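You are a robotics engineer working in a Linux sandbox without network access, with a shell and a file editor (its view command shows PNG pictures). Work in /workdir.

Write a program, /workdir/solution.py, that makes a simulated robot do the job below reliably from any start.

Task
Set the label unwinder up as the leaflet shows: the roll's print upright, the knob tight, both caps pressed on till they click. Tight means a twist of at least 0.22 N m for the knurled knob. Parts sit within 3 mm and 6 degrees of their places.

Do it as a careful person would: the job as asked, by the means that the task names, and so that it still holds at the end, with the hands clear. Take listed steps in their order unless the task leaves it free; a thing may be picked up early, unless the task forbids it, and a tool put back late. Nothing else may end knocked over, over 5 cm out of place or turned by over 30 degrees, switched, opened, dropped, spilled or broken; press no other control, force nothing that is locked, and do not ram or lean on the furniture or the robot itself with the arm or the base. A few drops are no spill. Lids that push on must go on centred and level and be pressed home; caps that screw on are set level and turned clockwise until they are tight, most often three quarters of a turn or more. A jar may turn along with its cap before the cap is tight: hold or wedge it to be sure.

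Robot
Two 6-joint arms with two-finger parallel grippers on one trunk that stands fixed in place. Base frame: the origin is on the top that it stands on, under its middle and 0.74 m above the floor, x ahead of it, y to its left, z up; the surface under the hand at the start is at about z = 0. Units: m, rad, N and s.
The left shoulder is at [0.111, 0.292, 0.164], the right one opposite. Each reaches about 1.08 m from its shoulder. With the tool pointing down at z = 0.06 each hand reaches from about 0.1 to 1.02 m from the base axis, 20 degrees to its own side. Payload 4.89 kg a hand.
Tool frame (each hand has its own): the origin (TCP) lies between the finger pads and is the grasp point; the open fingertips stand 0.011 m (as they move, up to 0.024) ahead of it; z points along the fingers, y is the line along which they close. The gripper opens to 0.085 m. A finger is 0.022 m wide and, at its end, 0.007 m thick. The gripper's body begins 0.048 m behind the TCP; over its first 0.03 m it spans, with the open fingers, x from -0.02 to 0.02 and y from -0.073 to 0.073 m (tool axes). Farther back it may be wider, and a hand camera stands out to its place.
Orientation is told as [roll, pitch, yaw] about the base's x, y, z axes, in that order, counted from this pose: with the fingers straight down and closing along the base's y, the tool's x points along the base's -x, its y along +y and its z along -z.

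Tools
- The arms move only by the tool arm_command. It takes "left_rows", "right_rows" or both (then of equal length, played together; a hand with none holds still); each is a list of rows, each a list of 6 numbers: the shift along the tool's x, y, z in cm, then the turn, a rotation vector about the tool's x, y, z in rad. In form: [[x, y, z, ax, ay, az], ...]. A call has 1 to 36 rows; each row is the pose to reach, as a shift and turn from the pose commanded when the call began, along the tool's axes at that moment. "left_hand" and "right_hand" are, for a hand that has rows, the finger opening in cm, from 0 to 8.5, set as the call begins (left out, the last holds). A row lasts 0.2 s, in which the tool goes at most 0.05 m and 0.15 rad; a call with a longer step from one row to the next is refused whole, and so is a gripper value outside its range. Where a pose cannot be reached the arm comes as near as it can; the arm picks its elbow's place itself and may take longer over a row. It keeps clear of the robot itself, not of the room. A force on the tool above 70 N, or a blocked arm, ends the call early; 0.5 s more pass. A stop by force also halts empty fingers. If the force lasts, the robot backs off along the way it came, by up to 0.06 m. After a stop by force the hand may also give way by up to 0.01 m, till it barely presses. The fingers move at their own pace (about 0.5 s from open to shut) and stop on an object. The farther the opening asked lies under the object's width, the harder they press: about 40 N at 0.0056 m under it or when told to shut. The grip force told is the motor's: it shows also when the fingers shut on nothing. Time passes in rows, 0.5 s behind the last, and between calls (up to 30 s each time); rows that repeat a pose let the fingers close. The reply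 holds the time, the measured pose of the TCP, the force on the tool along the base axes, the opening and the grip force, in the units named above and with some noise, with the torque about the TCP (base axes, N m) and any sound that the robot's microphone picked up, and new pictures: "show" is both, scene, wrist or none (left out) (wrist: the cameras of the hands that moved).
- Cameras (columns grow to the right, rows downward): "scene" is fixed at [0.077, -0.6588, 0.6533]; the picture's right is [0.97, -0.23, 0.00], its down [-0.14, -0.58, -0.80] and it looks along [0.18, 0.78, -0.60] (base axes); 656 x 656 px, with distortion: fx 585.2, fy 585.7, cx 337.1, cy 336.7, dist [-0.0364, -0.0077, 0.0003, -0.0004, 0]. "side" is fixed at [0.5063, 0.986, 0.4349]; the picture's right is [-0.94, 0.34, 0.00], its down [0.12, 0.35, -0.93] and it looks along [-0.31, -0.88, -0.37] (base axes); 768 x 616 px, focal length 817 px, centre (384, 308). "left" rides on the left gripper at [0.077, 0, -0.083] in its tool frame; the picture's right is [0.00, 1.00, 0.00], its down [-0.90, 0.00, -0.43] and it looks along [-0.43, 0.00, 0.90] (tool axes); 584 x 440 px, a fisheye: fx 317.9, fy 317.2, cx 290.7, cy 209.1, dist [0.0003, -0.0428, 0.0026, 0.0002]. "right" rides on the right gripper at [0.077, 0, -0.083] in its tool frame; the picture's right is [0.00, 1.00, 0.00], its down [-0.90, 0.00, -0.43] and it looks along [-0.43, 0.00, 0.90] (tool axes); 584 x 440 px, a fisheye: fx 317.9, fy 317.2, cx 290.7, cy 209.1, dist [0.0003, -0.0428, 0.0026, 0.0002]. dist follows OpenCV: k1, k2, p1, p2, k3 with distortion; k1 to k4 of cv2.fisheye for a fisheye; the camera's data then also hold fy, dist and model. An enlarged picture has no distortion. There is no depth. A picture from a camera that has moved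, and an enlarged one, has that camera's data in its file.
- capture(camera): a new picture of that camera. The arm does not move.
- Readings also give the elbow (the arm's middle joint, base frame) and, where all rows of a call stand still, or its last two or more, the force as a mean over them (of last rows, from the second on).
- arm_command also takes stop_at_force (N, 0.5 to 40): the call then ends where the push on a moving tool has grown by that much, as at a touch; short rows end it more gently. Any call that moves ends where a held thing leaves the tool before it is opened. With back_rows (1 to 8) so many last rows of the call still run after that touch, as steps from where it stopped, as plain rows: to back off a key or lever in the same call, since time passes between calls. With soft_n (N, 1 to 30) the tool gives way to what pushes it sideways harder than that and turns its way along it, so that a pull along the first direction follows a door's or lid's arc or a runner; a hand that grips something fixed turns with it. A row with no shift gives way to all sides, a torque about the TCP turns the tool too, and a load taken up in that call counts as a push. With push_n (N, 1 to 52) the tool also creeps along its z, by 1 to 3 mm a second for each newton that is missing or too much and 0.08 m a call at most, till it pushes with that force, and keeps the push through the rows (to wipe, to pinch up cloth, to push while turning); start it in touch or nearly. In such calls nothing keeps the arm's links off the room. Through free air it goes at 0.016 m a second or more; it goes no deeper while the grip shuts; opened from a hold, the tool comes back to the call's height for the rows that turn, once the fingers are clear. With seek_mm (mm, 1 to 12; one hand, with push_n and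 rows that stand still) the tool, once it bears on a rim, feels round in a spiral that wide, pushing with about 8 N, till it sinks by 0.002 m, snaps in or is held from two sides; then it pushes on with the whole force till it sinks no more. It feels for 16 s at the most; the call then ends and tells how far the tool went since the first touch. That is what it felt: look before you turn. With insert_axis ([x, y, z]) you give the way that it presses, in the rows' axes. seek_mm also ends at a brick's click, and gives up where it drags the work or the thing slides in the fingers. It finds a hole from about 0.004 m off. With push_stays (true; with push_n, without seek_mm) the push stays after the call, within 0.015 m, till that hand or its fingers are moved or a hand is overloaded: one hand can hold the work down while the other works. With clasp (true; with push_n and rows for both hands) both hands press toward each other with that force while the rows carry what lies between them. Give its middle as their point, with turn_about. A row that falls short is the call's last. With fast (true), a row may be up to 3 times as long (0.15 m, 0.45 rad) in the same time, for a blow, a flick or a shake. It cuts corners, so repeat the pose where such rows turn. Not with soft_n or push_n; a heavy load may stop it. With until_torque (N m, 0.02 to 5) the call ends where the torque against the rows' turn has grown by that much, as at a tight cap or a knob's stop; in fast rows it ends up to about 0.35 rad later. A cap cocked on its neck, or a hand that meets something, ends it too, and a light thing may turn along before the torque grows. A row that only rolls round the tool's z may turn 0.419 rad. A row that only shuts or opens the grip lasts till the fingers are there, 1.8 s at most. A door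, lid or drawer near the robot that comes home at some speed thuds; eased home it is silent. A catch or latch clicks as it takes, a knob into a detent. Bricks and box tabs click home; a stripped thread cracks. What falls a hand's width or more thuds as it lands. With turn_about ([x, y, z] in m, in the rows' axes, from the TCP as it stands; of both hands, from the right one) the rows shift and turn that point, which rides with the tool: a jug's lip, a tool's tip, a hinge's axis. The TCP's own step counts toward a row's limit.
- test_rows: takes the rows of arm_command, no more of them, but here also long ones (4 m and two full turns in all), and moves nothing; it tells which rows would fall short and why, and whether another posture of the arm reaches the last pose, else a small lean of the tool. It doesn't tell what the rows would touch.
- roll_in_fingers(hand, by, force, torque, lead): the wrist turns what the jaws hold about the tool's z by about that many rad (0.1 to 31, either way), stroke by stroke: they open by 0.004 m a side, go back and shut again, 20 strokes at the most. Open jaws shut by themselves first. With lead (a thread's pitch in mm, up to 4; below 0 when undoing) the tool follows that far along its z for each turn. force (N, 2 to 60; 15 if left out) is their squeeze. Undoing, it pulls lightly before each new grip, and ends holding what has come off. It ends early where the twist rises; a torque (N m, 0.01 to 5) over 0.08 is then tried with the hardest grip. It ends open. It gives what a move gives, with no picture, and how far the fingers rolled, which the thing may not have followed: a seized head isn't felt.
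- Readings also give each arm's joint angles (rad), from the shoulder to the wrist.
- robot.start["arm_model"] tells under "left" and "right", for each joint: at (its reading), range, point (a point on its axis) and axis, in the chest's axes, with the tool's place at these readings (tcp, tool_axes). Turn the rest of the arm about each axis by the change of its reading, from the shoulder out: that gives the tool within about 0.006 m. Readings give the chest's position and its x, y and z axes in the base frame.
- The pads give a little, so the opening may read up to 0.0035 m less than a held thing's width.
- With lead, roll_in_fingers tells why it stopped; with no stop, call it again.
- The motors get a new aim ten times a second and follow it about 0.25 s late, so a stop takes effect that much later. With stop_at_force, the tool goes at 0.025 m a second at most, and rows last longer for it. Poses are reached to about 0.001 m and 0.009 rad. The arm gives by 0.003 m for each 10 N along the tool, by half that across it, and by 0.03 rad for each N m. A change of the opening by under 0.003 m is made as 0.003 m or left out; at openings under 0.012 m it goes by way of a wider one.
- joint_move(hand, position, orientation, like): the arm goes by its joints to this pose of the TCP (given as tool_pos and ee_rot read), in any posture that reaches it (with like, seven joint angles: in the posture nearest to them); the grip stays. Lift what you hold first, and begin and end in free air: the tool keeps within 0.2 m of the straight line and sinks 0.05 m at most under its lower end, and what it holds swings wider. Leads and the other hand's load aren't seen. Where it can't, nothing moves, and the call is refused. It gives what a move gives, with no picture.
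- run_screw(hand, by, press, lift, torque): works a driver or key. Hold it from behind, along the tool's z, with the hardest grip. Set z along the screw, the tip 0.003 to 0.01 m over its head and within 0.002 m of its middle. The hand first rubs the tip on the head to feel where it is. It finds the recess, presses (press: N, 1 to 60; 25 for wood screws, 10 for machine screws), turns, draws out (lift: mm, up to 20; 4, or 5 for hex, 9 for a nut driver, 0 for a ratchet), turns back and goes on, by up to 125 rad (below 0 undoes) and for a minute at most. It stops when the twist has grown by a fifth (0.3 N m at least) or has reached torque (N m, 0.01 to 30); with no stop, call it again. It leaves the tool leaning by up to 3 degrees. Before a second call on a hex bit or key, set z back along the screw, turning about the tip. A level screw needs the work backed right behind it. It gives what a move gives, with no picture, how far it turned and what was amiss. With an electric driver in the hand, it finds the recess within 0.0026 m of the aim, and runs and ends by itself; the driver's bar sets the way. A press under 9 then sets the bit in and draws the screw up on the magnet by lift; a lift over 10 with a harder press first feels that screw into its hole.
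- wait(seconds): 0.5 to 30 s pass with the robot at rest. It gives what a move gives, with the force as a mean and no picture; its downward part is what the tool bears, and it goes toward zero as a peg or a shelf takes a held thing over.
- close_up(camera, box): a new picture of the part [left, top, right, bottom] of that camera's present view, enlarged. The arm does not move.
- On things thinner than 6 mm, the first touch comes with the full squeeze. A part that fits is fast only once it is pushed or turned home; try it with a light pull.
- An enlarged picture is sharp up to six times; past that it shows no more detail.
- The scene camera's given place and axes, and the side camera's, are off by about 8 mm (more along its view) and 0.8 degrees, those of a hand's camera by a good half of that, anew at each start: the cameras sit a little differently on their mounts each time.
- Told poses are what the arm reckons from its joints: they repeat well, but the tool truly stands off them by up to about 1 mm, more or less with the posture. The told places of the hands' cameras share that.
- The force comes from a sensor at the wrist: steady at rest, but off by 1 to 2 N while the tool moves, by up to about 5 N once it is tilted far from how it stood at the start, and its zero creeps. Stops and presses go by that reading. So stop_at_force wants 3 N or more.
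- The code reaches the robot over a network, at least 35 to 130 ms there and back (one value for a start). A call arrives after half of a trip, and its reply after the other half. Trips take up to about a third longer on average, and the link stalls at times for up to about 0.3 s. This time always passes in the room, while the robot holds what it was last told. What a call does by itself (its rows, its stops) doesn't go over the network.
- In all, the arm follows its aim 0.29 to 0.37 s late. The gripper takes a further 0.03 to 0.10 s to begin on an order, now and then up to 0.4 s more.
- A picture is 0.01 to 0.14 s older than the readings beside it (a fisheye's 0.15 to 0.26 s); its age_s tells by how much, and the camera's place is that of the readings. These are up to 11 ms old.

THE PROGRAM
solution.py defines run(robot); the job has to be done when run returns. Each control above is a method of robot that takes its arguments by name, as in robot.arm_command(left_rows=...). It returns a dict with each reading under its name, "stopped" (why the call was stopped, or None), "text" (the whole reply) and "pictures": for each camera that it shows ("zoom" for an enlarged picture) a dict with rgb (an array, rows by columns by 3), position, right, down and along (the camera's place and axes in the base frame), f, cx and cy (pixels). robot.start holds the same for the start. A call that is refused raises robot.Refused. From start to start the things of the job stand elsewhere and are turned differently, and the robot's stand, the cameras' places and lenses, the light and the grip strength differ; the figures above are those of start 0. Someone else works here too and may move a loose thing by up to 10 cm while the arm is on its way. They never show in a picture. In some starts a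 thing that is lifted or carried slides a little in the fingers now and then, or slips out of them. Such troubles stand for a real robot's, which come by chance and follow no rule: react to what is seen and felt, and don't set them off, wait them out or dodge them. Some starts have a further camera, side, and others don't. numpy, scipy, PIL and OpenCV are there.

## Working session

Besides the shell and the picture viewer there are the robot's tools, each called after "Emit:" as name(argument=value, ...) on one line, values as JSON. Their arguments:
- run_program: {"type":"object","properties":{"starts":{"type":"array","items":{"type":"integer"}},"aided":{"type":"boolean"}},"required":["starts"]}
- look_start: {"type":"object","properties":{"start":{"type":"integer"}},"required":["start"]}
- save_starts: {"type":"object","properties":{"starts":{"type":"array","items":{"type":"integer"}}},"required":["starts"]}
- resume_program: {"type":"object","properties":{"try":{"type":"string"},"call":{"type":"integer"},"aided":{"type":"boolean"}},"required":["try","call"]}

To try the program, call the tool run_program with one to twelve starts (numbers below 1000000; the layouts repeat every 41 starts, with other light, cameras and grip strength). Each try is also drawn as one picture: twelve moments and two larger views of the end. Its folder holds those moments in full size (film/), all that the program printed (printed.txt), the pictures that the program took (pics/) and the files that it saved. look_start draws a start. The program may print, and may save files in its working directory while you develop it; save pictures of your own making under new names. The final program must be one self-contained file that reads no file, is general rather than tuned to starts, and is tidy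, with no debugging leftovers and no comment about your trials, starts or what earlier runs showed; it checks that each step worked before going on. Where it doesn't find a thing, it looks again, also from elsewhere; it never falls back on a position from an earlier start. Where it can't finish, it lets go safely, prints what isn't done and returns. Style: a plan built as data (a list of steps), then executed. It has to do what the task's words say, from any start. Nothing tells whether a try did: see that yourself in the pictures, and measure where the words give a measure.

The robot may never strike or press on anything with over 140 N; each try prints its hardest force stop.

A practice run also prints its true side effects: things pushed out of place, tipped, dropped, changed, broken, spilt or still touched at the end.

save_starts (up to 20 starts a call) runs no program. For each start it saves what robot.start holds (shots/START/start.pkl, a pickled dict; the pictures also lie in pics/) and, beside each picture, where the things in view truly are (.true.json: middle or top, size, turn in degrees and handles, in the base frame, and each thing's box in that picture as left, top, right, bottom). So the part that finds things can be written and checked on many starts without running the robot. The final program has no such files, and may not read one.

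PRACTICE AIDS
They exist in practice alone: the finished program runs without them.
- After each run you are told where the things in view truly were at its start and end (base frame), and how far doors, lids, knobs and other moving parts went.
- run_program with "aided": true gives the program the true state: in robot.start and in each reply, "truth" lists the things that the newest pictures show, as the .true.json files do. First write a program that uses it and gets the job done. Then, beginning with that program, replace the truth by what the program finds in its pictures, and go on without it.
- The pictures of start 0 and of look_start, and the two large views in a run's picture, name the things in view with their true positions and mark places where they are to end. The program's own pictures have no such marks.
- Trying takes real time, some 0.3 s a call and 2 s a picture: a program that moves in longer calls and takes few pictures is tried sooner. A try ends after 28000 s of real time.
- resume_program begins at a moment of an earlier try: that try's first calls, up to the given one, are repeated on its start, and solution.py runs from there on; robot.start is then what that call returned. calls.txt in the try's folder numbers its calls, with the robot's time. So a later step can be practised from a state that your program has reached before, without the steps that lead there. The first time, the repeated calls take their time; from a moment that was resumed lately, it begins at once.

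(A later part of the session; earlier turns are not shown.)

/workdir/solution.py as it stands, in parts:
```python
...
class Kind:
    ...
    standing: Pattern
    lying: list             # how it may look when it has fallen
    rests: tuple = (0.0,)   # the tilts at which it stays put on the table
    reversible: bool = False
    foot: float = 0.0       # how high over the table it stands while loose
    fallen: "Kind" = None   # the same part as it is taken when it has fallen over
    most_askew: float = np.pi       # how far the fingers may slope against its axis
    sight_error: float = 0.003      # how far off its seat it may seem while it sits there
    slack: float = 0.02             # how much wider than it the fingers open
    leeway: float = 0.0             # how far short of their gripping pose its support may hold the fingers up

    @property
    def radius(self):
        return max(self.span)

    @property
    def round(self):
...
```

```bash
cd /workdir && sed -n 1010,1460p solution.py
```

```text
        raise NoWay(f"the {self.name} arm finds no clear way")

    def go(self, goal, floor=TRAVEL_FLOOR, onward=()):
        """Travels to the goal by a clear route, if the poses onward from it are in reach too."""
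        self.other.retire()
        self.travel(goal, floor, onward)

    def visit(self, point, yaw):
        """Goes to a free pose with that yaw, at the point or near it; tells whether there was one."""
        outward = heading(self.bearing(point))
        poses = np.array([self.pose_at(point + shift * outward, yaw)
                          for shift in (0, 0.03, -0.03, 0.06, -0.06, -0.09, -0.12)])
        for pose in poses[self.clearance(poses, alone=True) > 0.012][:2]:
            with contextlib.suppress(NoWay):
                self.go(pose)
                return True
        return False

    @property
    def resting(self):
        return norm(self.pose[:3] - self.rest[:3]) < 0.03

    def retire(self):
        """Folds the arm up beside its column, where it is in nobody's way."""
        if self.resting:
            return
        bearing = -self.side * max(-self.side * self.bearing(self.pose), -0.3)
        self.travel(self.pose_at([*(self.shoulder + 0.32 * heading(bearing))[:2], 0.5], bearing), TRAVEL_FLOOR)
        self.travel(self.rest, 0.4)

    def grip(self, opening):
        self.command([self.pose] * 2, opening)

    def viewpoint(self, pose):
        """The camera as it would stand at that pose."""
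        axes = tool_axes(pose)
        right, down, along = (axes @ self.lens_axes).T
        return View({**self.lens, "position": pose[:3] + axes @ CAMERA_PLACE, "right": right, "down": down,
                     "along": along}, self.mount)

    def view_of(self, picture):
        view = View(picture, self.mount)
        for corners in hand_solids(self.opening):
            view.blot(self.read("tool_pos") + corners @ self.axes.T)
        return view

    def snap(self):
        view = self.view_of(self.rig.call("capture", camera=self.name)["pictures"][self.name])
        self.tones.append(table_tone(view))
        return view

    def look(self, shape, place, margin):
        """An enlarged picture of the part of the view that holds the shape, with that margin (m)."""
        camera = self.viewpoint(self.pose)
        eye = (camera.position - place[:3]) @ placing_axes(place)
        pixels = camera.project(placed(place, shape.edges(eye)[:, :3]))
        margin *= self.lens["f"] / norm(place[:3] - camera.position)
        low = np.clip(pixels.min(0) - margin, 0, self.picture_size - 30)
        high = np.clip(pixels.max(0) + margin, low + 30, self.picture_size)
        reply = self.rig.call("close_up", camera=self.name, box=[int(v) for v in (*low, *high)])
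        return self.view_of(reply["pictures"]["zoom"])


# ---------------------------------------------------------------- knowing where things are

SURVEY_HEIGHT = 0.39
SURVEY = {"right": [(0.33, -0.2, 0, 0), (0.4, -0.18, 0, 0.42), (0.4, 0.05, 0, 0.42), (0.33, 0.05, 0, 0),
                    (0.33, 0.28, 0, 0), (0.25, 0.22, 1.3, 0.1)],
          "left": [(0.33, 0.2, 0, 0), (0.36, 0.47, 0, 0), (0.42, 0.45, 0, 0.42), (0.4, 0.7, 0, 0.42),
                   (0.33, 0.72, 0, 0)]}       # x, y, yaw and lean of poses that between them show the table
SURVEY_SHIFTS = [(0, 0, 0), (0.03, 0.1, 0.02), (-0.03, -0.1, 0.02)]     # for a first look and for further ones


@dataclass(eq=False)
class Part:
    name: str
    kind: Kind
    place: np.ndarray = None    # where it is loose on the bench; None while it is held, fitted or lost
    last_at: np.ndarray = None  # the point of the table where it was last known to be
    loose: bool = True
    disturbed: bool = False     # it may no longer stand as it was laid out


class Scene:
    """The base plate and the parts, as last seen."""

    def __init__(self, rig, parts):
        self.rig, self.room, self.parts = rig, rig.room, parts

    @property
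    def plate(self):
        return self.room.plate

    @property
    def arms(self):
        """The arms whose cameras are calibrated, the one at work first."""
        return sorted((arm for arm in self.rig.arms if arm.plate is not None), key=lambda arm: arm.resting)

    def overview(self, shift):
        """Pictures of the whole table, each with the arm that took it."""
        pictures = []
        for arm in sorted(self.rig.arms, key=lambda arm: arm.resting):
            for x, y, yaw, lean in SURVEY[arm.name]:
                with contextlib.suppress(NoWay):
                    arm.go(shifted(np.array([x, y, SURVEY_HEIGHT, yaw, lean]), shift), floor=SURVEY_HEIGHT - 0.1)
                    pictures.append((arm, arm.snap()))
        return pictures

    def survey(self):
        """Finds the leaflet, the base plate and the parts, and calibrates both cameras."""
        pictures = []
        for shift in SURVEY_SHIFTS:
            pictures += self.overview(shift)
            views = [view for _, view in pictures]
            self.room.leaflet, plate = find_leaflet(views), find_plate(views)
            if self.room.leaflet is not None and plate is not None:
                break
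        self.mark_plate(plate)
        for arm in self.rig.arms[::-1]:
            self.calibrate(arm)
        if not self.arms:
            raise Trouble("no camera shows the base plate clearly")
        self.update([view.remount(arm.mount) for arm, view in pictures])

    def mark_plate(self, plate):
        if plate is None:
            raise Trouble("the base plate is not to be seen")
        self.room.plate = plate
        self.room.mark(SPINDLE, plate, [(*SPINDLE, 0.007, SPINDLE_TOP), (*SPINDLE, 0.014, COLLAR_TOP)])
        self.room.mark(SLOT, plate, [(SLOT[0], y, 0.012, SLOT_TOP) for y in np.linspace(-0.028, 0.028, 5)])
        for pin in (WHITE_PIN, BLUE_PIN):
            self.room.mark(pin, plate, [(*pin, 0.005, PIN_TOP), (*pin, 0.008, COLLAR_TOP)])

    def calibrate(self, arm):
        """Looks at the base plate from several sides, to fit it and the camera's mount together."""
        views = []
        for along, height, turn in ((-0.09, 0.17, -2.1), (0.09, 0.16, -0.7), (-0.07, 0.22, 0.7), (0.09, 0.17, 2.1)):
            point = placed(self.plate, [along, 0, height])
            if arm.visit(point, arm.easy_yaw(point) + turn):
                views.append(arm.look(PLATE, self.plate, 0.005))
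        plate, mount = self.plate, arm.mount
        for shape, reaches in ((Shape(boxes=PLATE.boxes[:1]), [0.03, 0.02, 0.012, 0.008, 0.005, 0.003]),
                               (PLATE, [0.003, 0.002, 0.001, 0.0007, 0.0005])):
            plate, mount, met = fit(shape, views, plate, [0.02, 0.02, 0, 0, 0, 0.03], reaches,
                                    mount, [0.006, 0.006, 0.008, 0.01, 0.01, 0.01])
        if len(views) > 1 and met > 0.35:
            arm.mount, arm.plate = mount, plate
            self.mark_plate(plate)

    def put(self, part, place):
        kind, part.place = part.kind, place
        if place is not None:
            part.last_at = kind.middle(place)[:2]
        if place is not None and abs(place[4]) > 0.5:
            body = [(0, 0, max(kind.radius, kind.height / 2), kind.hull(place)[:, 2].max())]
            self.room.mark(part.name, placing(*part.last_at), body)
        else:
            self.room.mark(part.name, place, kind.body)
            if place is not None and kind.foot:
                self.room.mark("stand", place, STAND)

    def off_bench(self, point):
        """Whether that point of the table is beyond the job's bench, or under the leaflet or the robot."""
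        columns = [(arm.shoulder[:2], 0.085) for arm in self.rig.arms] + [((0, 0), 0.045)]
        return (abs(point[1] - self.plate[1]) > BENCH_HALF_WIDTH or self.room.leaflet_gap(np.r_[point, 0.02]) < 0
                or any(norm(point - middle) < radius for middle, radius in columns))

    def taken(self, point, kind):
        """Whether such a part cannot stand at that point of the table."""
        larger = [part for part in self.parts
                  if part.place is not None and part.kind.radius > kind.radius and part.kind.round]
        return (self.off_bench(point) or self.room.plate_gap(np.r_[point, 0]) < 0
                or any(norm(point - part.place[:2]) < part.kind.radius + 0.005 for part in larger))

    def update(self, views):
        """Moves the standing parts to where the views show them; gives the parts that were seen."""
        seen, standing = [], [part for part in self.parts if part.loose and not part.disturbed]
        for kind in sorted({part.kind: None for part in standing}, key=lambda kind: (not kind.round, -kind.radius)):
            parts = [part for part in standing if part.kind is kind]
            entries = likeliest([entry for view in views for entry in sightings(view, kind.standing, kind.foot)], 0.5)
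            entries = [entry for entry in entries if not self.taken(np.array(entry[1:3]), kind)]
            pairs = [(0 if part.place is None else norm(entry[1:3] - part.place[:2]), rank, part)
                     for rank, entry in enumerate(entries) for part in parts]
            pairs.sort(key=lambda pair: pair[0] + 0.03 * pair[1] + 0.1 * (pair[2].place is None))
            used = set()
            for way, rank, part in pairs:
                score, x, y, yaw = entries[rank]
                furthest = 0.15 if score > 0.7 else 0.012       # only a clear sighting moves a part
                if way < furthest and rank not in used and part not in seen:
                    used.add(rank)
                    seen.append(part)
                    self.put(part, placing(x, y, kind.foot, yaw))
        return seen

    def support(self, point):
        """The height of what a part lies on at that point: a flange, the slot's block, the base plate or the table."""
        shelves = [post for post in self.room.posts[SPINDLE] if post[2] > ROLL.radius] + self.room.posts[SLOT]
        tops = [top for *middle, radius, top in shelves if norm(np.subtract(point, middle)) < radius]
        return max(tops, default=PLATE_TOP if self.room.plate_gap(np.r_[point, 0]) < 0 else 0)

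    def traces(self, views, kind):
        """Points where the views show something like such a part, standing or lying, apart from what is known."""
        entries, levels = [], [self.support(placed(self.plate, [*seat, 0])[:2]) for seat in (SPINDLE, SLOT)]
        for view in views:
            for level, pattern in itertools.product(levels, (kind.standing, *kind.lying)):
                entries += [entry for entry in sightings(view, pattern, level) if self.support(entry[1:3]) == level]
            for name, posts in self.room.posts.items():
                for x, y, radius, top in posts if name != "stand" else []:
                    view.blot(np.vstack([ring(radius, z, 12, (x, y))[:, :3] for z in (0, top)]))
            entries += sightings(view, kind.standing, kind.foot)
            entries += [entry for pattern in kind.lying for entry in sightings(view, pattern)]
        return [np.r_[x, y] for _, x, y, _ in likeliest(entries, 0.2) if not self.off_bench(np.r_[x, y])]

    def look_down(self, point, height, turns=(0, 1, -1, 2, -2)):
        """Brings a camera about that high over the point, at one of these wrist turns; gives its arm, or None."""
        point = point * max(1, 0.15 / norm(point))      # to see under the trunk's bar
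        for arm, turn in itertools.product(self.arms, turns):
            yaw = arm.easy_yaw(point) + turn
            camera = np.r_[point, height] - 0.17 * height * heading(yaw)        # it looks ahead
            if arm.visit(camera + CAMERA_PLACE[0] * heading(yaw) + CAMERA_PLACE[2] * UP, yaw):
                return arm
        return None

    def study(self, part, point):
        """Looks closely from several sides at what lies at the point; tells whether it is the part, and notes how."""
        arm = self.look_down(point, 0.24 + self.support(point))
        near = [trace for trace in self.traces([arm.snap()], part.kind) if norm(trace - point) < 0.04] if arm else []
        if not near:
            return False
        point = np.r_[near[0], self.support(near[0])]
        views = [arm.look(part.kind.shape, placing(*point), 0.035)]
        for yaw in arm.easy_yaw(point) + np.array([0, 2.1, -2.1, 1.05, -1.05]):
            if len(views) < 4 and arm.visit(point - 0.05 * heading(yaw) + 0.14 * UP, yaw):
                views.append(arm.look(part.kind.shape, placing(*point), 0.035))
        for view in views:
            view.blot(TRUNK_BAR)
        fits = [(*fit_fallen(kind, views, point), kind) for kind in (part.kind, part.kind.fallen) if kind]
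        place, met, kind = max(fits, key=lambda entry: entry[1])
        if met > 0.4:
            part.kind = kind
            self.put(part, kind.settled(place, point[2]))
        return met > 0.4

    def outlooks(self, point):
        """Sets of pictures, taken as they are asked for: of the table round the point, then of the whole table."""
        arms = (self.look_down(point, 0.36, turns) for turns in ((0, 0.5, -0.5), (2.1, 1.5), (-2.1, -1.5)))
        yield [arm.snap() for arm in arms if arm]
        for shift in SURVEY_SHIFTS[:2]:
            yield [view for _, view in self.overview(shift)]

    def locate(self, part):
        """Finds a part that has fallen or gone: round the point where it was last, or else anywhere on the bench."""
        part.disturbed = True
        for views in self.outlooks(self.plate[:2] if part.last_at is None else part.last_at):
            self.update(views)
            if any(self.study(part, trace) for trace in self.traces(views, part.kind)[:3]):
                return
        raise Trouble(f"the {part.name} is not to be seen")


# ---------------------------------------------------------------- handling parts

HOVER = 0.085               # how high the hand stands over a part while it looks at it
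SQUEEZE = 0.008             # how much narrower than a part they are told to shut
MOST_LEAN = (-0.7, 0.87)    # from the one to the other, a held part turns by a right angle
LEANS = (0.0, 0.15, -0.15, 0.3, -0.3, 0.5, -0.5, *MOST_LEAN)
# Ways in which a part may slip in the fingers: across them, toward their tips, and swinging about their tips.
SLIDES = list(itertools.product(np.arange(-0.009, 0.01, 0.003), np.arange(0, 0.026, 0.0025), [0]))
SWINGS = list(itertools.product((-0.005, 0, 0.005), np.arange(0, 0.031, 0.005), np.arange(-1.4, 1.5, 0.2)))


@dataclass
class Hold:
    """How a part sits in the fingers: its foot in the hand's axes, and its tilt against the hand's lean."""
    part: Part
    foot: np.ndarray
    tilt: float
    origin: np.ndarray          # the placing that it was taken from
    sight: "Hold" = None        # the same as the hand's camera makes it out
    met: float = 0.0            # the share of its edges that the camera made out at first

    @classmethod
    def of(cls, part, place, pose):
        return cls(part, (place[:3] - pose[:3]) @ hand_axes(pose) * [1, 0, 1], wrap(place[4] - pose[4]), place)

    def place_at(self, pose):
        return np.array([*(pose[:3] + hand_axes(pose) @ self.foot), 0, wrap(pose[4] + self.tilt), pose[3]])

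    def pose_for(self, arm, place):
        """The pose that brings the part to that placing."""
        pose = arm.pose_at(place[:3], place[5], wrap(place[4] - self.tilt))
        return shifted(pose, -hand_axes(pose) @ self.foot)

    def rests(self):
        """The tilts at which the hand can leave the part on the table, with the tilts that it then settles to."""
        kind = self.part.kind
        for rest in sorted({way * tilt for tilt in kind.rests for way in (1, -1)}, key=abs):
            tilt = np.clip(wrap(rest - self.tilt), *MOST_LEAN) + self.tilt
            if abs(wrap(tilt - rest)) < (1.0 if kind.flanged else 0.25):
                yield tilt, rest

    def slipped(self, across, down, swing):
        tips = (0.003 - fingertip(self.part.kind.width)) * UP
        foot = Rotation.from_rotvec([0, swing, 0]).apply(self.foot + [across, 0, -down] - tips) + tips
        return replace(self, foot=foot, tilt=self.tilt + swing)

    def sighted(self, view, pose, slips=((0, 0, 0),)):
        """How the view shows the part to sit, after about one of these slips, and the share of edges met."""
        kind = self.part.kind
        starts = [self.slipped(*slip).place_at(pose) for slip in slips]
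        shift, tilt = 0.001, 0.002 if kind is PEEL_PLATE else 0.01      # seen edge-on, a tilt hardly shows
        if slips is SWINGS:
            shift, tilt = 0.002, 0.1
        place, met = best_fit(kind.shape, view, starts, [shift, shift, shift, 0.03, tilt, 0.03], 2 * shift)
        return Hold.of(self.part, place, pose), met

    @property
    def balls(self):
        return np.array([[*placed(self.place_at(np.zeros(5)), ball[:3]) * [-1, 1, -1], ball[3]]
                         for ball in self.part.kind.balls])


@dataclass
class Step:
    """A step of the leaflet: a part goes onto its seat, from its foot at the mouth's height down to home."""
    part: Part
    seat: tuple
    mouth: float
    home: float
    fasten: object
    lean: float                 # how far the hand may lean for it

    def place(self, arm):
        length, thickness = self.part.kind.span
        return placing(*placed(arm.plate, [*self.seat, self.home]), arm.plate[5] + np.pi / 2 * (length > thickness))


def finger_depth(slope):
    """How far the corners of a fingertip at that slope lie under the middle of its grip."""
    return 0.008 * np.cos(slope) + 0.011 * abs(np.sin(slope))


def pose_round(arm, hull, width, point, yaw, lean):
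    """The pose that grips a part with that hull and width at the point, or as much higher as clears its support."""
    least = hull[:, 2].min() + min(0.002, np.ptp(hull[:, 2]) - 0.0025) + finger_depth(lean)
    return backed_off(arm.pose_at([*point[:2], max(point[2], least)], yaw, lean), fingertip(width) - 0.008)


def grip_pose(arm, kind, place, lean):
    """The pose that takes the part at that placing, with the fingers clear of its foot."""
    askew = wrap(place[4] - lean)
    rise = kind.tips + finger_depth(askew)
    point = placed(place, (rise if abs(askew) < 0.55 else min(rise, 0.7 * kind.height)) * UP)
    return pose_round(arm, kind.hull(place), kind.width, point, place[5], lean)


def hovering(pose, share=1.0):
    """The pose drawn back along its fingers till it is clear of the parts."""
    return backed_off(pose, share * HOVER / np.cos(pose[4]))


def roominess(arm, poses, kind, ignore=()):
    """How much room each gripping pose has round its way in, less a little for a turned wrist."""
    ways = np.array([hovering(backed_off(pose, kind.leeway), share) for pose in poses for share in (0, 0.5, 1)])
    gaps = arm.clearance(ways, kind.width + kind.slack, ignore=ignore, alone=True).reshape(-1, 3).min(1)
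    return np.minimum(gaps, 0.03) - 0.001 * np.abs(ways[::3, 3] - arm.easy_yaw(poses[0]))


def holds(arm):
    return arm.read("grasp_force") > 8 and arm.opening > 0.0015


def raised(arm, height):
    """The hand's pose that much higher: straight up or, with the robot's own body over it, along its fingers."""
    pose = shifted(arm.pose, height * UP)
    return pose if arm.reaches(straight(arm.pose, pose)) else backed_off(arm.pose, height / np.cos(pose[4]))


def draw_back(arm, opening):
    """Opens the fingers and brings them up over the parts."""
    arm.grip(opening)
    back = backed_off(arm.pose, 0.04)
    arm.move(back, shifted(back, max(0.01, 0.15 - back[2]) * UP))


def measure(view, kind, place, reach):
    """Where the view shows the part on its support; None if it isn't within about reach (m) of that placing."""
    if kind is PEEL_PLATE:
        shifts = np.outer(np.linspace(-2, 2, 7), [reach, 0, 0])
    else:
        shifts = [[0, 0, 0], *reach * heading(np.arange(4) * np.pi / 2)]
    turn = 0 if kind.round and abs(np.sin(place[4])) < 0.5 else 20 * reach
    starts = [place + [*turn_z(place[5]) @ shift, 0, 0, 0] for shift in shifts]
    seen, met = best_fit(kind.shape, view, starts, [reach, reach, 0.001, 0, 0, turn], reach)
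    if met < 0.3 or kind is ROLL and print_reversed([view], seen):
        return None
    return np.r_[seen[:2], place[2], seen[3:]]


def reach_round(arm, kind, pose):
    """Brings the open fingers to their gripping pose; tells whether they got there.

    Fingertips come forward as they shut, so round a flat part they first feel for what it lies on.
    """
    if kind is FLAT_PEEL_PLATE:
        arm.probe(backed_off(pose, -0.006), 4)
        arm.move(backed_off(arm.pose, fingertip(kind.width) - fingertip(arm.opening) + 0.001))
    elif arm.probe(pose, 5):
        return False
    return norm(arm.pose[:3] - pose[:3]) < kind.leeway + 0.003


def seize(arm, part, place):
    """Shuts the fingers on the part at that placing, and notes how it sits in them."""
    kind = part.kind
    arm.grip(kind.width - SQUEEZE)
    if not holds(arm) or abs(arm.opening - kind.width) > 0.004:
        raise Trouble(f"the {part.name} did not come into the fingers")
    place = Hold.of(part, place, arm.pose).place_at(arm.pose)
    view = arm.look(kind.shape, place, 0.012)
    gripped = measure(view, kind, place, 0.002)
    hold = arm.hold = Hold.of(part, place if gripped is None else gripped, arm.pose)
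    hold.sight, hold.met = hold.sighted(view, arm.pose)


def draw_out(arm):
    """Slides a held flat part out from under whatever stands out over it."""
    shifts = np.arange(-4, 5) * 0.004
    moves = np.array(list(itertools.product(shifts, shifts, [0], np.arange(-3, 4) * 0.15, [0])))
    gaps = arm.clearance(shifted(arm.pose, 0.012 * UP) + moves, arm.opening, arm.load)
    move = moves[np.argmax(np.minimum(gaps, 0.001) - norm(moves * [0.1, 0.1, 0, 0.003, 0]))]
    if move.any():
        arm.probe(shifted(arm.pose, 0.001 * UP) + move, 8)


class Fitter:
    """Fetches parts and brings them to their seats."""

    def __init__(self, scene):
        self.scene, self.rig = scene, scene.rig
        self.tried = []         # the gripping poses tried since a part last came into the fingers

    def staleness(self, poses):
        """How often each gripping pose, or one like it, has been tried already."""
        apart = np.array(poses)[:, None] - np.reshape(self.tried, (-1, 5))
        return np.sum((norm(apart[..., :3]) < 0.012) & (np.abs(apart[..., 3]) < 0.6) & (np.abs(apart[..., 4]) < 0.1), 1)

    def seat_pose(self, arm, hold, step):
        """The roomiest pose that holds the part at home on its seat: its room and itself."""
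        poses = [hold.pose_for(arm, place) for place in hold.part.kind.retold(step.place(arm))]
        rooms = roominess(arm, poses, hold.part.kind, [step.seat])
```

```bash
cd /workdir && sed -n 1460,1900p solution.py
```

```text
        rooms = roominess(arm, poses, hold.part.kind, [step.seat])
        return rooms.max(), poses[rooms.argmax()]

    def stages(self, arm, hold, step):
        """How often the part, so held, has to be put down before a hand brings it to its seat."""
        if abs(hold.tilt) < step.lean and self.seat_pose(arm, hold, step)[0] > 0.003:
            return 0
        return min((1 + round(abs(rest) / (np.pi / 2)) for _, rest in hold.rests()), default=np.inf)

    def grasps(self, step, place, leans=LEANS, room=0.003, under=None):
        """Ways to take the part from that placing, the best first: (stages, arm, placing with the hand's yaw, pose)."""
        part, options = step.part, []
        told = part.kind.retold(place)
        for arm, lean, way in itertools.product(self.scene.arms, leans, (True, False)):
            askews = wrap(np.array([place[4] for place in told]) - lean)
            places = list(itertools.compress(told, ((askews > 0) == way) & (np.abs(askews) < part.kind.most_askew)))
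            if not places:
                continue
            poses = [grip_pose(arm, part.kind, place, lean) for place in places]
            rooms = roominess(arm, poses, part.kind, [part.name, under])
            costs = 2 * np.abs(np.array(places)[:, 3]) + 0.12 * self.staleness(poses) - rooms
            best = np.argmin(costs + (rooms < -0.003))
            if rooms[best] >= -0.003:
                stages = self.stages(arm, Hold.of(part, places[best], poses[best]), step) + (rooms[best] < room)
                cost = costs[best] + 0.2 * stages + 0.08 * abs(lean) + 0.012 * arm.resting
                options.append((cost, stages, arm, places[best], poses[best]))
        return [grasp for cost, *grasp in sorted(options, key=lambda option: option[0]) if cost < np.inf]

    def pinches(self, part):
        """Ways to pinch a part from any side, the best first: (arm, its kind with its width that way, pose)."""
        hull, middle, options = part.kind.hull(part.place), part.kind.middle(part.place), []
        for arm, turn in itertools.product(self.scene.arms, YAWS):
            yaw = part.place[5] + turn
            kind = replace(part.kind, width=np.ptp(hull @ heading(yaw + np.pi / 2)), slack=0.007)
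            poses = [pose_round(arm, hull, kind.width, middle, yaw, lean) for lean in LEANS]
            rooms = roominess(arm, poses, kind, [part.name])
            costs = 0.01 * self.staleness(poses) + 0.003 * (np.abs(LEANS) + abs(np.sin(2 * turn))) - rooms
            options += [(cost, arm, kind, pose) for cost, room, pose in zip(costs, rooms, poses) if room > -0.002]
        return [pinch for _, *pinch in sorted(options, key=lambda option: option[0])]

    def hover_at(self, arm, kind, pose):
        """Brings an open hand over that gripping pose; tells whether there was a way."""
        arm.grip(kind.width + kind.slack)
        try:
            arm.go(hovering(pose), onward=[pose])
        except NoWay:
            return False
        self.tried.append(pose)
        return True

    def hover(self, step, place, under=None):
        """Brings an open hand over the part; gives the arm, the placing with the hand's yaw and the gripping pose."""
        for _, arm, place, pose in self.grasps(step, place, under=under):
            if self.hover_at(arm, step.part.kind, pose):
                return arm, place, pose
        raise Trouble(f"no hand gets at the {step.part.name}")

    def free_up(self, part):
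        """Pinches a part that has rolled against something, and lays it where there is room round it."""
        pinch = next((pinch for pinch in self.pinches(part)[:30] if self.hover_at(*pinch)), None)
        if pinch is None:
            raise Trouble(f"no hand gets at the {part.name}")
        (arm, kind, pose), foot = pinch, np.r_[part.last_at, part.kind.lowest(part.place)]
        self.scene.put(part, None)
        if reach_round(arm, kind, pose):
            arm.grip(0)
        arm.move(raised(arm, 0.012), hovering(pose))
        if not holds(arm):
            raise Trouble(f"the {part.name} did not come into the fingers")
        goals = np.array([shifted(pose, spot - foot) for spot in self.free_spots(kind, foot)])
        for goal in [*goals[roominess(arm, goals, kind) > 0.012][:3], pose]:
            with contextlib.suppress(NoWay):
                arm.go(hovering(goal), onward=[goal])
                break
        arm.probe(shifted(goal, -0.005 * UP), 5)
        part.last_at = foot[:2] + goal[:2] - pose[:2]
        draw_back(arm, kind.width + kind.slack)

    def close_in(self, arm, kind, place, lean):
        """Puts the hovering fingers round a part; gives its placing as seen from there, or None."""
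        place = measure(arm.look(kind.shape, place, 0.008), kind, place, 0.004)
        if place is None:
            return None
        pose = grip_pose(arm, kind, place, lean)
        arm.move(hovering(pose))
        if reach_round(arm, kind, pose):
            place = measure(arm.look(kind.shape, place, 0.006), kind, place, 0.002)
            if place is not None:
                return place
        arm.move(hovering(pose))
        return None

    def straddle(self, step):
        """Puts open fingers round the part, wherever it is by now; gives the arm and the part's placing."""
        part = step.part
        for attempt in range(5):
            if part.place is None:
                self.scene.locate(part)
            if part.kind.rolls and (attempt == 3 or not self.grasps(step, part.place)):
                self.free_up(part)
                continue
            expected = part.place
            arm, place, pose = self.hover(step, expected)
            if part.disturbed or part in self.scene.update([arm.snap()]):
                if norm(part.place[:2] - expected[:2]) > 0.012:
                    continue
                place = self.close_in(arm, part.kind, part.kind.retold_like(part.place, place), pose[4])
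                if place is not None:
                    return arm, place
            self.scene.put(part, None)
        raise Trouble(f"the fingers do not get round the {part.name}")

    def pick(self, step):
        """Takes the part and lifts it; gives the arm that holds it."""
        arm, place = self.straddle(step)
        seize(arm, step.part, place)
        step.part.loose = False
        self.scene.put(step.part, None)
        self.tried.clear()
        if step.part.kind is FLAT_PEEL_PLATE:
            draw_out(arm)
        arm.move(raised(arm, 0.012), hovering(arm.pose))
        return arm

    def check_hold(self, arm):
        """Makes sure that the part is in the fingers and notes how it sits there by now; tells whether that shows."""
        hold, kind = arm.hold, arm.hold.part.kind
        if not holds(arm):
            raise Trouble(f"the {hold.part.name} is no longer in the fingers")
        view = arm.look(kind.shape, hold.place_at(arm.pose), 0.012)
        sight, met = hold.sight.sighted(view, arm.pose)
        for slips, share in ((SLIDES, 0.75), (SWINGS, 0.5)):
            if met < share * hold.met:
                slid, met_if_slid = hold.sight.sighted(view, arm.pose, slips)
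                if met_if_slid > met + 0.1:
                    sight, met = slid, met_if_slid
        moved = apparent_shift(kind.shape, view, hold.sight.place_at(arm.pose), sight.place_at(arm.pose))
        if moved > 0.001 and met > 0.6 * hold.met:
            hold.foot = hold.foot + sight.foot - hold.sight.foot
            hold.tilt, hold.sight = wrap(hold.tilt + sight.tilt - hold.sight.tilt), sight
        return met > 0.45 * hold.met

    def free_spots(self, kind, near):
        """Points of bare table with room for such a part, the nearest first."""
        spots = np.array([[x, self.scene.plate[1] + y, 0] for x in np.arange(0.12, 0.5, 0.03)
                          for y in np.arange(-0.3, 0.301, 0.03)])
        balls = np.insert(spots + 0.005 * UP, 3, max(kind.radius, kind.height / 2), axis=1)[:, None]
        spots = spots[self.rig.room.gap(balls) > 0.025]
        return spots[np.argsort(norm(spots - near))]

    def resting_places(self, arm, step, stages):
        """Placings in which the hand can leave its part, so that it then takes fewer stages than these."""
        hold, kind = arm.hold, step.part.kind
        for (tilt, rest), spot in itertools.product(hold.rests(), self.free_spots(kind, arm.pose[:3])):
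            places = [kind.resting(spot, tilt, yaw) for yaw in YAWS]
            rooms = roominess(arm, [hold.pose_for(arm, place) for place in places], kind)
            roomiest, lying = np.argsort(-rooms), abs(np.sin(rest)) > 0.5
            for index in roomiest[:12:3] if lying else roomiest[:1]:
                if rooms[index] > 0.008:
                    onward = self.grasps(step, kind.resting(spot, rest, YAWS[index]), (0.0, *MOST_LEAN), 0.012)
                    if onward and onward[0][0] < stages:
                        yield places[index]
        if not kind.rests:
            yield hold.origin

    def set_down(self, arm, step, stages):
        """Leaves the held part on the table, at a place from which it takes fewer stages to its seat."""
        hold, part = arm.hold, step.part
        for place in itertools.islice(self.resting_places(arm, step, stages), 12):
            try:
                arm.go(hovering(hold.pose_for(arm, place)), onward=[hold.pose_for(arm, place)])
            except NoWay:
                continue
            self.scene.update([arm.snap()])
            ball = np.array([[[*part.kind.middle(place)[:2], 0.005, part.kind.radius]]])
            if part.kind.rests and self.rig.room.gap(ball)[0] < 0.015:
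                continue
            sure = self.check_hold(arm)
            pose = hold.pose_for(arm, place)
            pose[2] = max(pose[2], (fingertip(part.kind.width) - 0.008) * np.cos(pose[4]) + finger_depth(pose[4]))
            if not arm.probe(shifted(pose, 0.02 * UP), 5):
                arm.probe(shifted(pose, -0.005 * UP), 5)
            if sure and arm.pose[2] - pose[2] > 0.006:
                self.rig.room.add("unknown", place, [(0, 0, 0.02, 0.05)])
                raise Trouble(f"something is in the way under the {part.name}")
            self.let_go(arm)
            part.loose = True
            self.scene.put(part, None if part.disturbed else place)
            return
        raise Trouble(f"there is no room to put the {part.name} down")

    def fetch(self, step):
        """Gets the part into a hand that can bring it to its seat; gives that arm."""
        for _ in range(6):
            arm = next((arm for arm in self.scene.arms if arm.hold), None) or self.pick(step)
            stages = self.stages(arm, arm.hold, step)
            if stages == 0:
                return arm
            self.set_down(arm, step, stages)
        raise Trouble(f"no hand brings the {step.part.name} to its seat")

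    def present(self, arm, step):
        """Carries the held part to just over its seat's mouth."""
        hold = arm.hold
        _, home = self.seat_pose(arm, hold, step)
        arm.go(shifted(home, (max(step.mouth + 0.02, TRAVEL_FLOOR + 0.005) - step.home) * UP), onward=[home])
        if not self.check_hold(arm) or abs(hold.tilt) > step.lean + 0.05:
            raise Trouble(f"the {step.part.name} has turned in the fingers")
        arm.move(hold.pose_for(arm, placing(*placed(arm.plate, [*step.seat, step.mouth + 0.008]), home[3])))

    def let_go(self, arm):
        """Opens the fingers and draws them clear."""
        part = arm.hold.part
        part.last_at = part.kind.middle(arm.hold.place_at(arm.pose))[:2]
        arm.hold = None
        draw_back(arm, part.kind.width + 0.014)

    def seen_at_seat(self, arm, step):
        """The part's placing on its seat as that arm's camera shows it, or None."""
        kind, home = step.part.kind, step.place(arm)
        shape, sways = kind.shape, [(0, 0)]
        if step.seat == SLOT:       # it hides the foot, and its play lets the top sway to either side
            shape = replace(shape, sunk=SLOT_TOP - step.home)
            sways = np.outer([0, -0.05, 0.05], np.greater(kind.span, min(kind.span)))
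        starts = [home + [0, 0, rise, *sway, 0] for sway in sways for rise in np.arange(0, 0.01, 0.003)]
        view = arm.look(shape, starts[1], 0.012)
        fits = [best_fit(shape, view, [start], [0.001, 0.001, 0.003, 0.02, 0.02, 0], 0.002) for start in starts]
        place, met = max(fits, key=lambda entry: entry[1] - 25 * abs(entry[0][2] - step.home))
        there = met > 0.3 and shows_colour(view, np.median(arm.tones, axis=0), kind.standing, place)
        return place if there and norm(place[:2] - home[:2]) < kind.sight_error else None

    def confirm(self, arm, step):
        """Checks by sight that the part sits at home, and notes it there."""
        place = self.seen_at_seat(arm, step)
        if place is None or abs(place[2] - step.home) > step.part.kind.sight_error:
            raise Trouble(f"the {step.part.name} does not show at its seat")
        self.rig.room.add(step.seat, step.place(arm), step.part.kind.body)

    def withdraw(self):
        """Brings the hands up and clear; gives the arm that still holds a part, if one does."""
        for arm in self.scene.arms:
            if arm.hold and holds(arm):
                lowest = arm.hold.part.kind.lowest(arm.hold.place_at(arm.pose))
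                arm.move(raised(arm, max(SPINDLE_TOP + 0.02 - lowest, 0)))
                return arm
            with contextlib.suppress(Trouble):
                if arm.hold:
                    self.let_go(arm)
                elif arm.pose[2] < 0.14:
                    draw_back(arm, arm.opening + 0.014)
        return None

    def recover(self, step):
        """Makes a fresh start possible after a mishap; gives an arm over the part's seat if the part is there."""
        part, arm = step.part, self.withdraw()
        part.disturbed = True
        if arm:
            if part.kind.rests:
                self.set_down(arm, step, max(self.stages(arm, arm.hold, step), 1))
            return None
        home = step.place(self.scene.arms[0])
        if not part.loose and norm(part.last_at - home[:2]) < 0.06:
            arm, _, _ = self.hover(step, home, step.seat)
            if self.seen_at_seat(arm, step) is not None:
                return arm
        part.loose = True
        self.scene.put(part, None)
        return None
# ---------------------------------------------------------------- fastening
# Each begins with the part held just over its seat, or with an open hand over the part on its seat.

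THREAD_PITCH = 1.25         # mm
KNOB_TORQUE = 0.33          # N m, well over the 0.22 that counts as tight


def short_of(arm, height):
    """How far the held part's foot is above that height."""
    return arm.hold.place_at(arm.pose)[2] - height


def clicked(arm):
    sounds = [sound for sound in arm.rig.sounds if sound in ("snap", "pop")]
    return sounds[-1:] == ["snap"]


def lower(fitter, arm, height, slack, force):
    """Lowers the held part till it bears within slack of that height, feeling for the way in if need be."""
    for _ in range(3):
        touched = arm.probe(shifted(arm.pose, -(short_of(arm, height) + 0.004) * UP), force)
        touched = touched or arm.read("contact_force")[2] > 0.7 * force
        if clicked(arm):
            return
        if not holds(arm) or not touched or short_of(arm, height) > slack:
            fitter.check_hold(arm)
        if short_of(arm, height) < -0.0035:
            break
        if touched and short_of(arm, height) < slack:
            return
        if touched:
            slack = max(slack, 0.004)
            arm.command([arm.pose] * 3, push_n=force + 2, seek_mm=4, insert_axis=(-UP @ arm.axes).tolist())
    raise Trouble(f"the {arm.hold.part.name} does not go on")


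def take_on_seat(fitter, arm, step):
    """Takes a part that is on its seat already with the hovering fingers."""
    kind, place = step.part.kind, fitter.seen_at_seat(arm, step)
    if place is None:
        raise Trouble(f"the {step.part.name} does not show at its seat")
    height = step.home if abs(place[2] - step.home) < kind.sight_error else place[2]
    place = placing(*step.place(arm)[:2], height, arm.pose[3])
    if arm.probe(grip_pose(arm, kind, place, 0), 5):
        raise Trouble(f"the fingers do not get round the {step.part.name}")
    seize(arm, step.part, place)


def slide_on(fitter, arm, step):
    """Slides a part onto its seat till it is felt to be home."""
    if not arm.hold:
        take_on_seat(fitter, arm, step)
    lower(fitter, arm, step.home, 0.0018, 8)
    fitter.let_go(arm)


def press_on(fitter, arm, step):
    """Presses a cap on till it clicks: in the fingers, and if that is not enough, from above."""
    if arm.hold:
        lower(fitter, arm, step.home, 0.005, 14)
        fitter.let_go(arm)
    if clicked(arm):
        return
    top = step.place(arm)[:3] + step.part.kind.height * UP
    pose = backed_off(np.r_[top, arm.pose[3:]], fingertip(0))
    arm.grip(0)
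    arm.move(shifted(pose, 0.02 * UP))
    arm.probe(shifted(pose, -0.015 * UP), 32)
    arm.move(shifted(pose, 0.05 * UP))
    arm.grip(step.part.kind.width + step.part.kind.slack)
    if not clicked(arm):
        raise Trouble(f"the {step.part.name} does not click")


def run_down(arm, step):
    """Rolls the knob down its thread till it binds; gives how far short of home its turns have left it."""
    to_go = short_of(arm, step.home)
    home = shifted(arm.pose, -to_go * UP)
    for _ in range(6):
        reply = arm.rig.call("roll_in_fingers", hand=arm.name, by=28, force=20, torque=KNOB_TORQUE, lead=THREAD_PITCH)
        to_go = max(to_go - reply["fingers rolled"] / (2 * np.pi) * THREAD_PITCH / 1000, 0)
        arm.move(np.r_[home[:3] + to_go * UP, arm.pose[3], home[4]])
        if reply["stopped"]:
            break
    return to_go


def screw_on(fitter, arm, step):
    """Sets the knob on its thread, turns it till it is tight, and tries it with a last twist."""
    if arm.hold:
        lower(fitter, arm, step.mouth - 0.003, 0.0018, 5)
    else:
        take_on_seat(fitter, arm, step)
    to_go = run_down(arm, step)
    arm.grip(step.part.kind.width - SQUEEZE)
    before = arm.pose
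    twisted = arm.command([before - [0, 0, 0, 0.02 * row, 0] for row in range(1, 11)], until_torque=0.9 * KNOB_TORQUE)
    tight = "torque" in (twisted["stopped"] or "")
    if tight and to_go > 0.004:
        arm.rig.call("roll_in_fingers", hand=arm.name, by=-28, force=20, lead=-THREAD_PITCH)
        raise Trouble(f"the {step.part.name} sat askew on its thread")
    fitter.let_go(arm)
    if not tight:
        raise Trouble(f"the {step.part.name} does not come tight")


# ---------------------------------------------------------------- the job

PLAN = [
    # part, its kind, its seat, its foot's height at the seat's mouth and at home, how it goes on, most lean
    ("hub flange", HUB, SPINDLE, SPINDLE_TOP, COLLAR_TOP, slide_on, 0.35),
    ("label roll", ROLL, SPINDLE, SPINDLE_TOP, 0.019, slide_on, 0.35),
    ("cover flange", COVER, SPINDLE, SPINDLE_TOP, 0.066, slide_on, 0.35),
    ("knob", KNOB, SPINDLE, SPINDLE_TOP, 0.084, screw_on, 0.04),
    ("white roller", WHITE_ROLLER, WHITE_PIN, PIN_TOP, COLLAR_TOP, slide_on, 0.35),
    ("blue roller", BLUE_ROLLER, BLUE_PIN, PIN_TOP, COLLAR_TOP, slide_on, 0.35),
    ("white roller's cap", CAP, WHITE_PIN, PIN_TOP, 0.0665, press_on, 0.2),
    ("blue roller's cap", CAP, BLUE_PIN, PIN_TOP, 0.0665, press_on, 0.2),
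    ("peel plate", PEEL_PLATE, SLOT, SLOT_TOP, PLATE_TOP, slide_on, 0.95),
]
ATTEMPTS = 8


def carry_out(fitter, step):
    """Does one step, and goes about it afresh after a mishap."""
    fitter.rig.sounds.clear()
    for attempt in range(ATTEMPTS):
        try:
            arm = fitter.recover(step) if attempt else None
            if arm is None:
                arm = fitter.fetch(step)
                fitter.present(arm, step)
            step.fasten(fitter, arm, step)
            fitter.confirm(arm, step)
            return
        except Trouble as trouble:
            print(f"Mishap: {trouble}.")
    raise Trouble(f"the {step.part.name} could not be fitted")


def give_up(fitter, step):
    """Leaves a part that is still held on the table."""
    with contextlib.suppress(Trouble):
        arm = fitter.withdraw()
        if arm:
            fitter.set_down(arm, step, np.inf)


def run(robot):
    rig = Rig(robot)
    steps = [Step(Part(name, kind), *rest) for name, kind, *rest in PLAN]
    scene = Scene(rig, [step.part for step in steps])
    fitter = Fitter(scene)
    try:
        scene.survey()
        while steps:
            carry_out(fitter, steps[0])
            steps.pop(0)
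        print("The label unwinder is set up.")
    except Exception as trouble:        # whatever went wrong, the hands still have to come clear
        print(f"Stopped: {trouble}. Not done: {', '.join(step.part.name for step in steps)}.")
        give_up(fitter, steps[0])
    for arm in rig.arms:
        with contextlib.suppress(Trouble):
            arm.retire()
```

```bash
cd /workdir/dev && cat final.sh; tail -5 src/50_hand.py | cat -A | cut -c1-100; head -4 src/60_steps.py | cat -A | cut -c1-100; for f in src/*.py; do echo $f; head -2 $f | cut -c1-60 | cat -A; tail -2 $f | cut -c1-60| cat -A; done
```

```text
#!/bin/bash
cd /workdir; cat dev/src/*.py | grep -v '#DBG' > solution.py; python3 -m py_compile solution.py
            if self.seen_at_seat(arm, step) is not None:$
                return arm$
        part.loose = True$
        self.scene.put(part, None)$
        return None$
# ---------------------------------------------------------------- fastening$
# Each begins with the part held just over its seat, or with an open hand over the part on its seat.
$
THREAD_PITCH = 1.25         # mm$
src/00_head.py
"""Sets the label unwinder up as its leaflet shows.$
$
$
$
src/10_view.py
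# ----------------------------------------------------------$
$
$
$
src/12_fit.py
# ----------------------------------------------------------$
# A placing is [x, y, z, slant, tilt, yaw] of a thing's foot$
$
$
src/14_things.py
# ----------------------------------------------------------$
$
$
$
src/16_find.py
# ----------------------------------------------------------$
$
$
$
src/20_kin.py
# ----------------------------------------------------------$
# A pose is [x, y, z, yaw, lean]: the closing line stays lev$
$
$
src/30_arm.py
# ----------------------------------------------------------$
$
$
$
src/40_scene.py
# ----------------------------------------------------------$
$
$
$
src/50_hand.py
# ----------------------------------------------------------$
$
        self.scene.put(part, None)$
        return None$
src/60_steps.py
# ----------------------------------------------------------$
# Each begins with the part held just over its seat, or with$
$
$
src/90_run.py
# ----------------------------------------------------------$
$
        with contextlib.suppress(Trouble):$
            arm.retire()$
```

```bash
cd /workdir/dev && printf '\n\n' >> src/50_hand.py && sed -i 's/# how much wider than it the fingers open/# how much wider than it the fingers open/; s/^SQUEEZE = 0.008             # how much narrower than a part they are told to shut/SQUEEZE = 0.008             # how much narrower than a part the fingers are told to shut/' src/50_hand.py && ./final.sh && python3 lint.py; awk 'length>120 {print FILENAME": "FNR}' ../solution.py; grep -n "open(\|pickle\|DBG\|truth\|print(" ../solution.py; md5sum ../solution.py; cp ../solution.py final_v9.py
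```

```text
1866:            print(f"Mishap: {trouble}.")
1888:        print("The label unwinder is set up.")
1890:        print(f"Stopped: {trouble}. Not done: {', '.join(step.part.name for step in steps)}.")
1946fc04bdb64260ae2be8cfb1322952  ../solution.py
```

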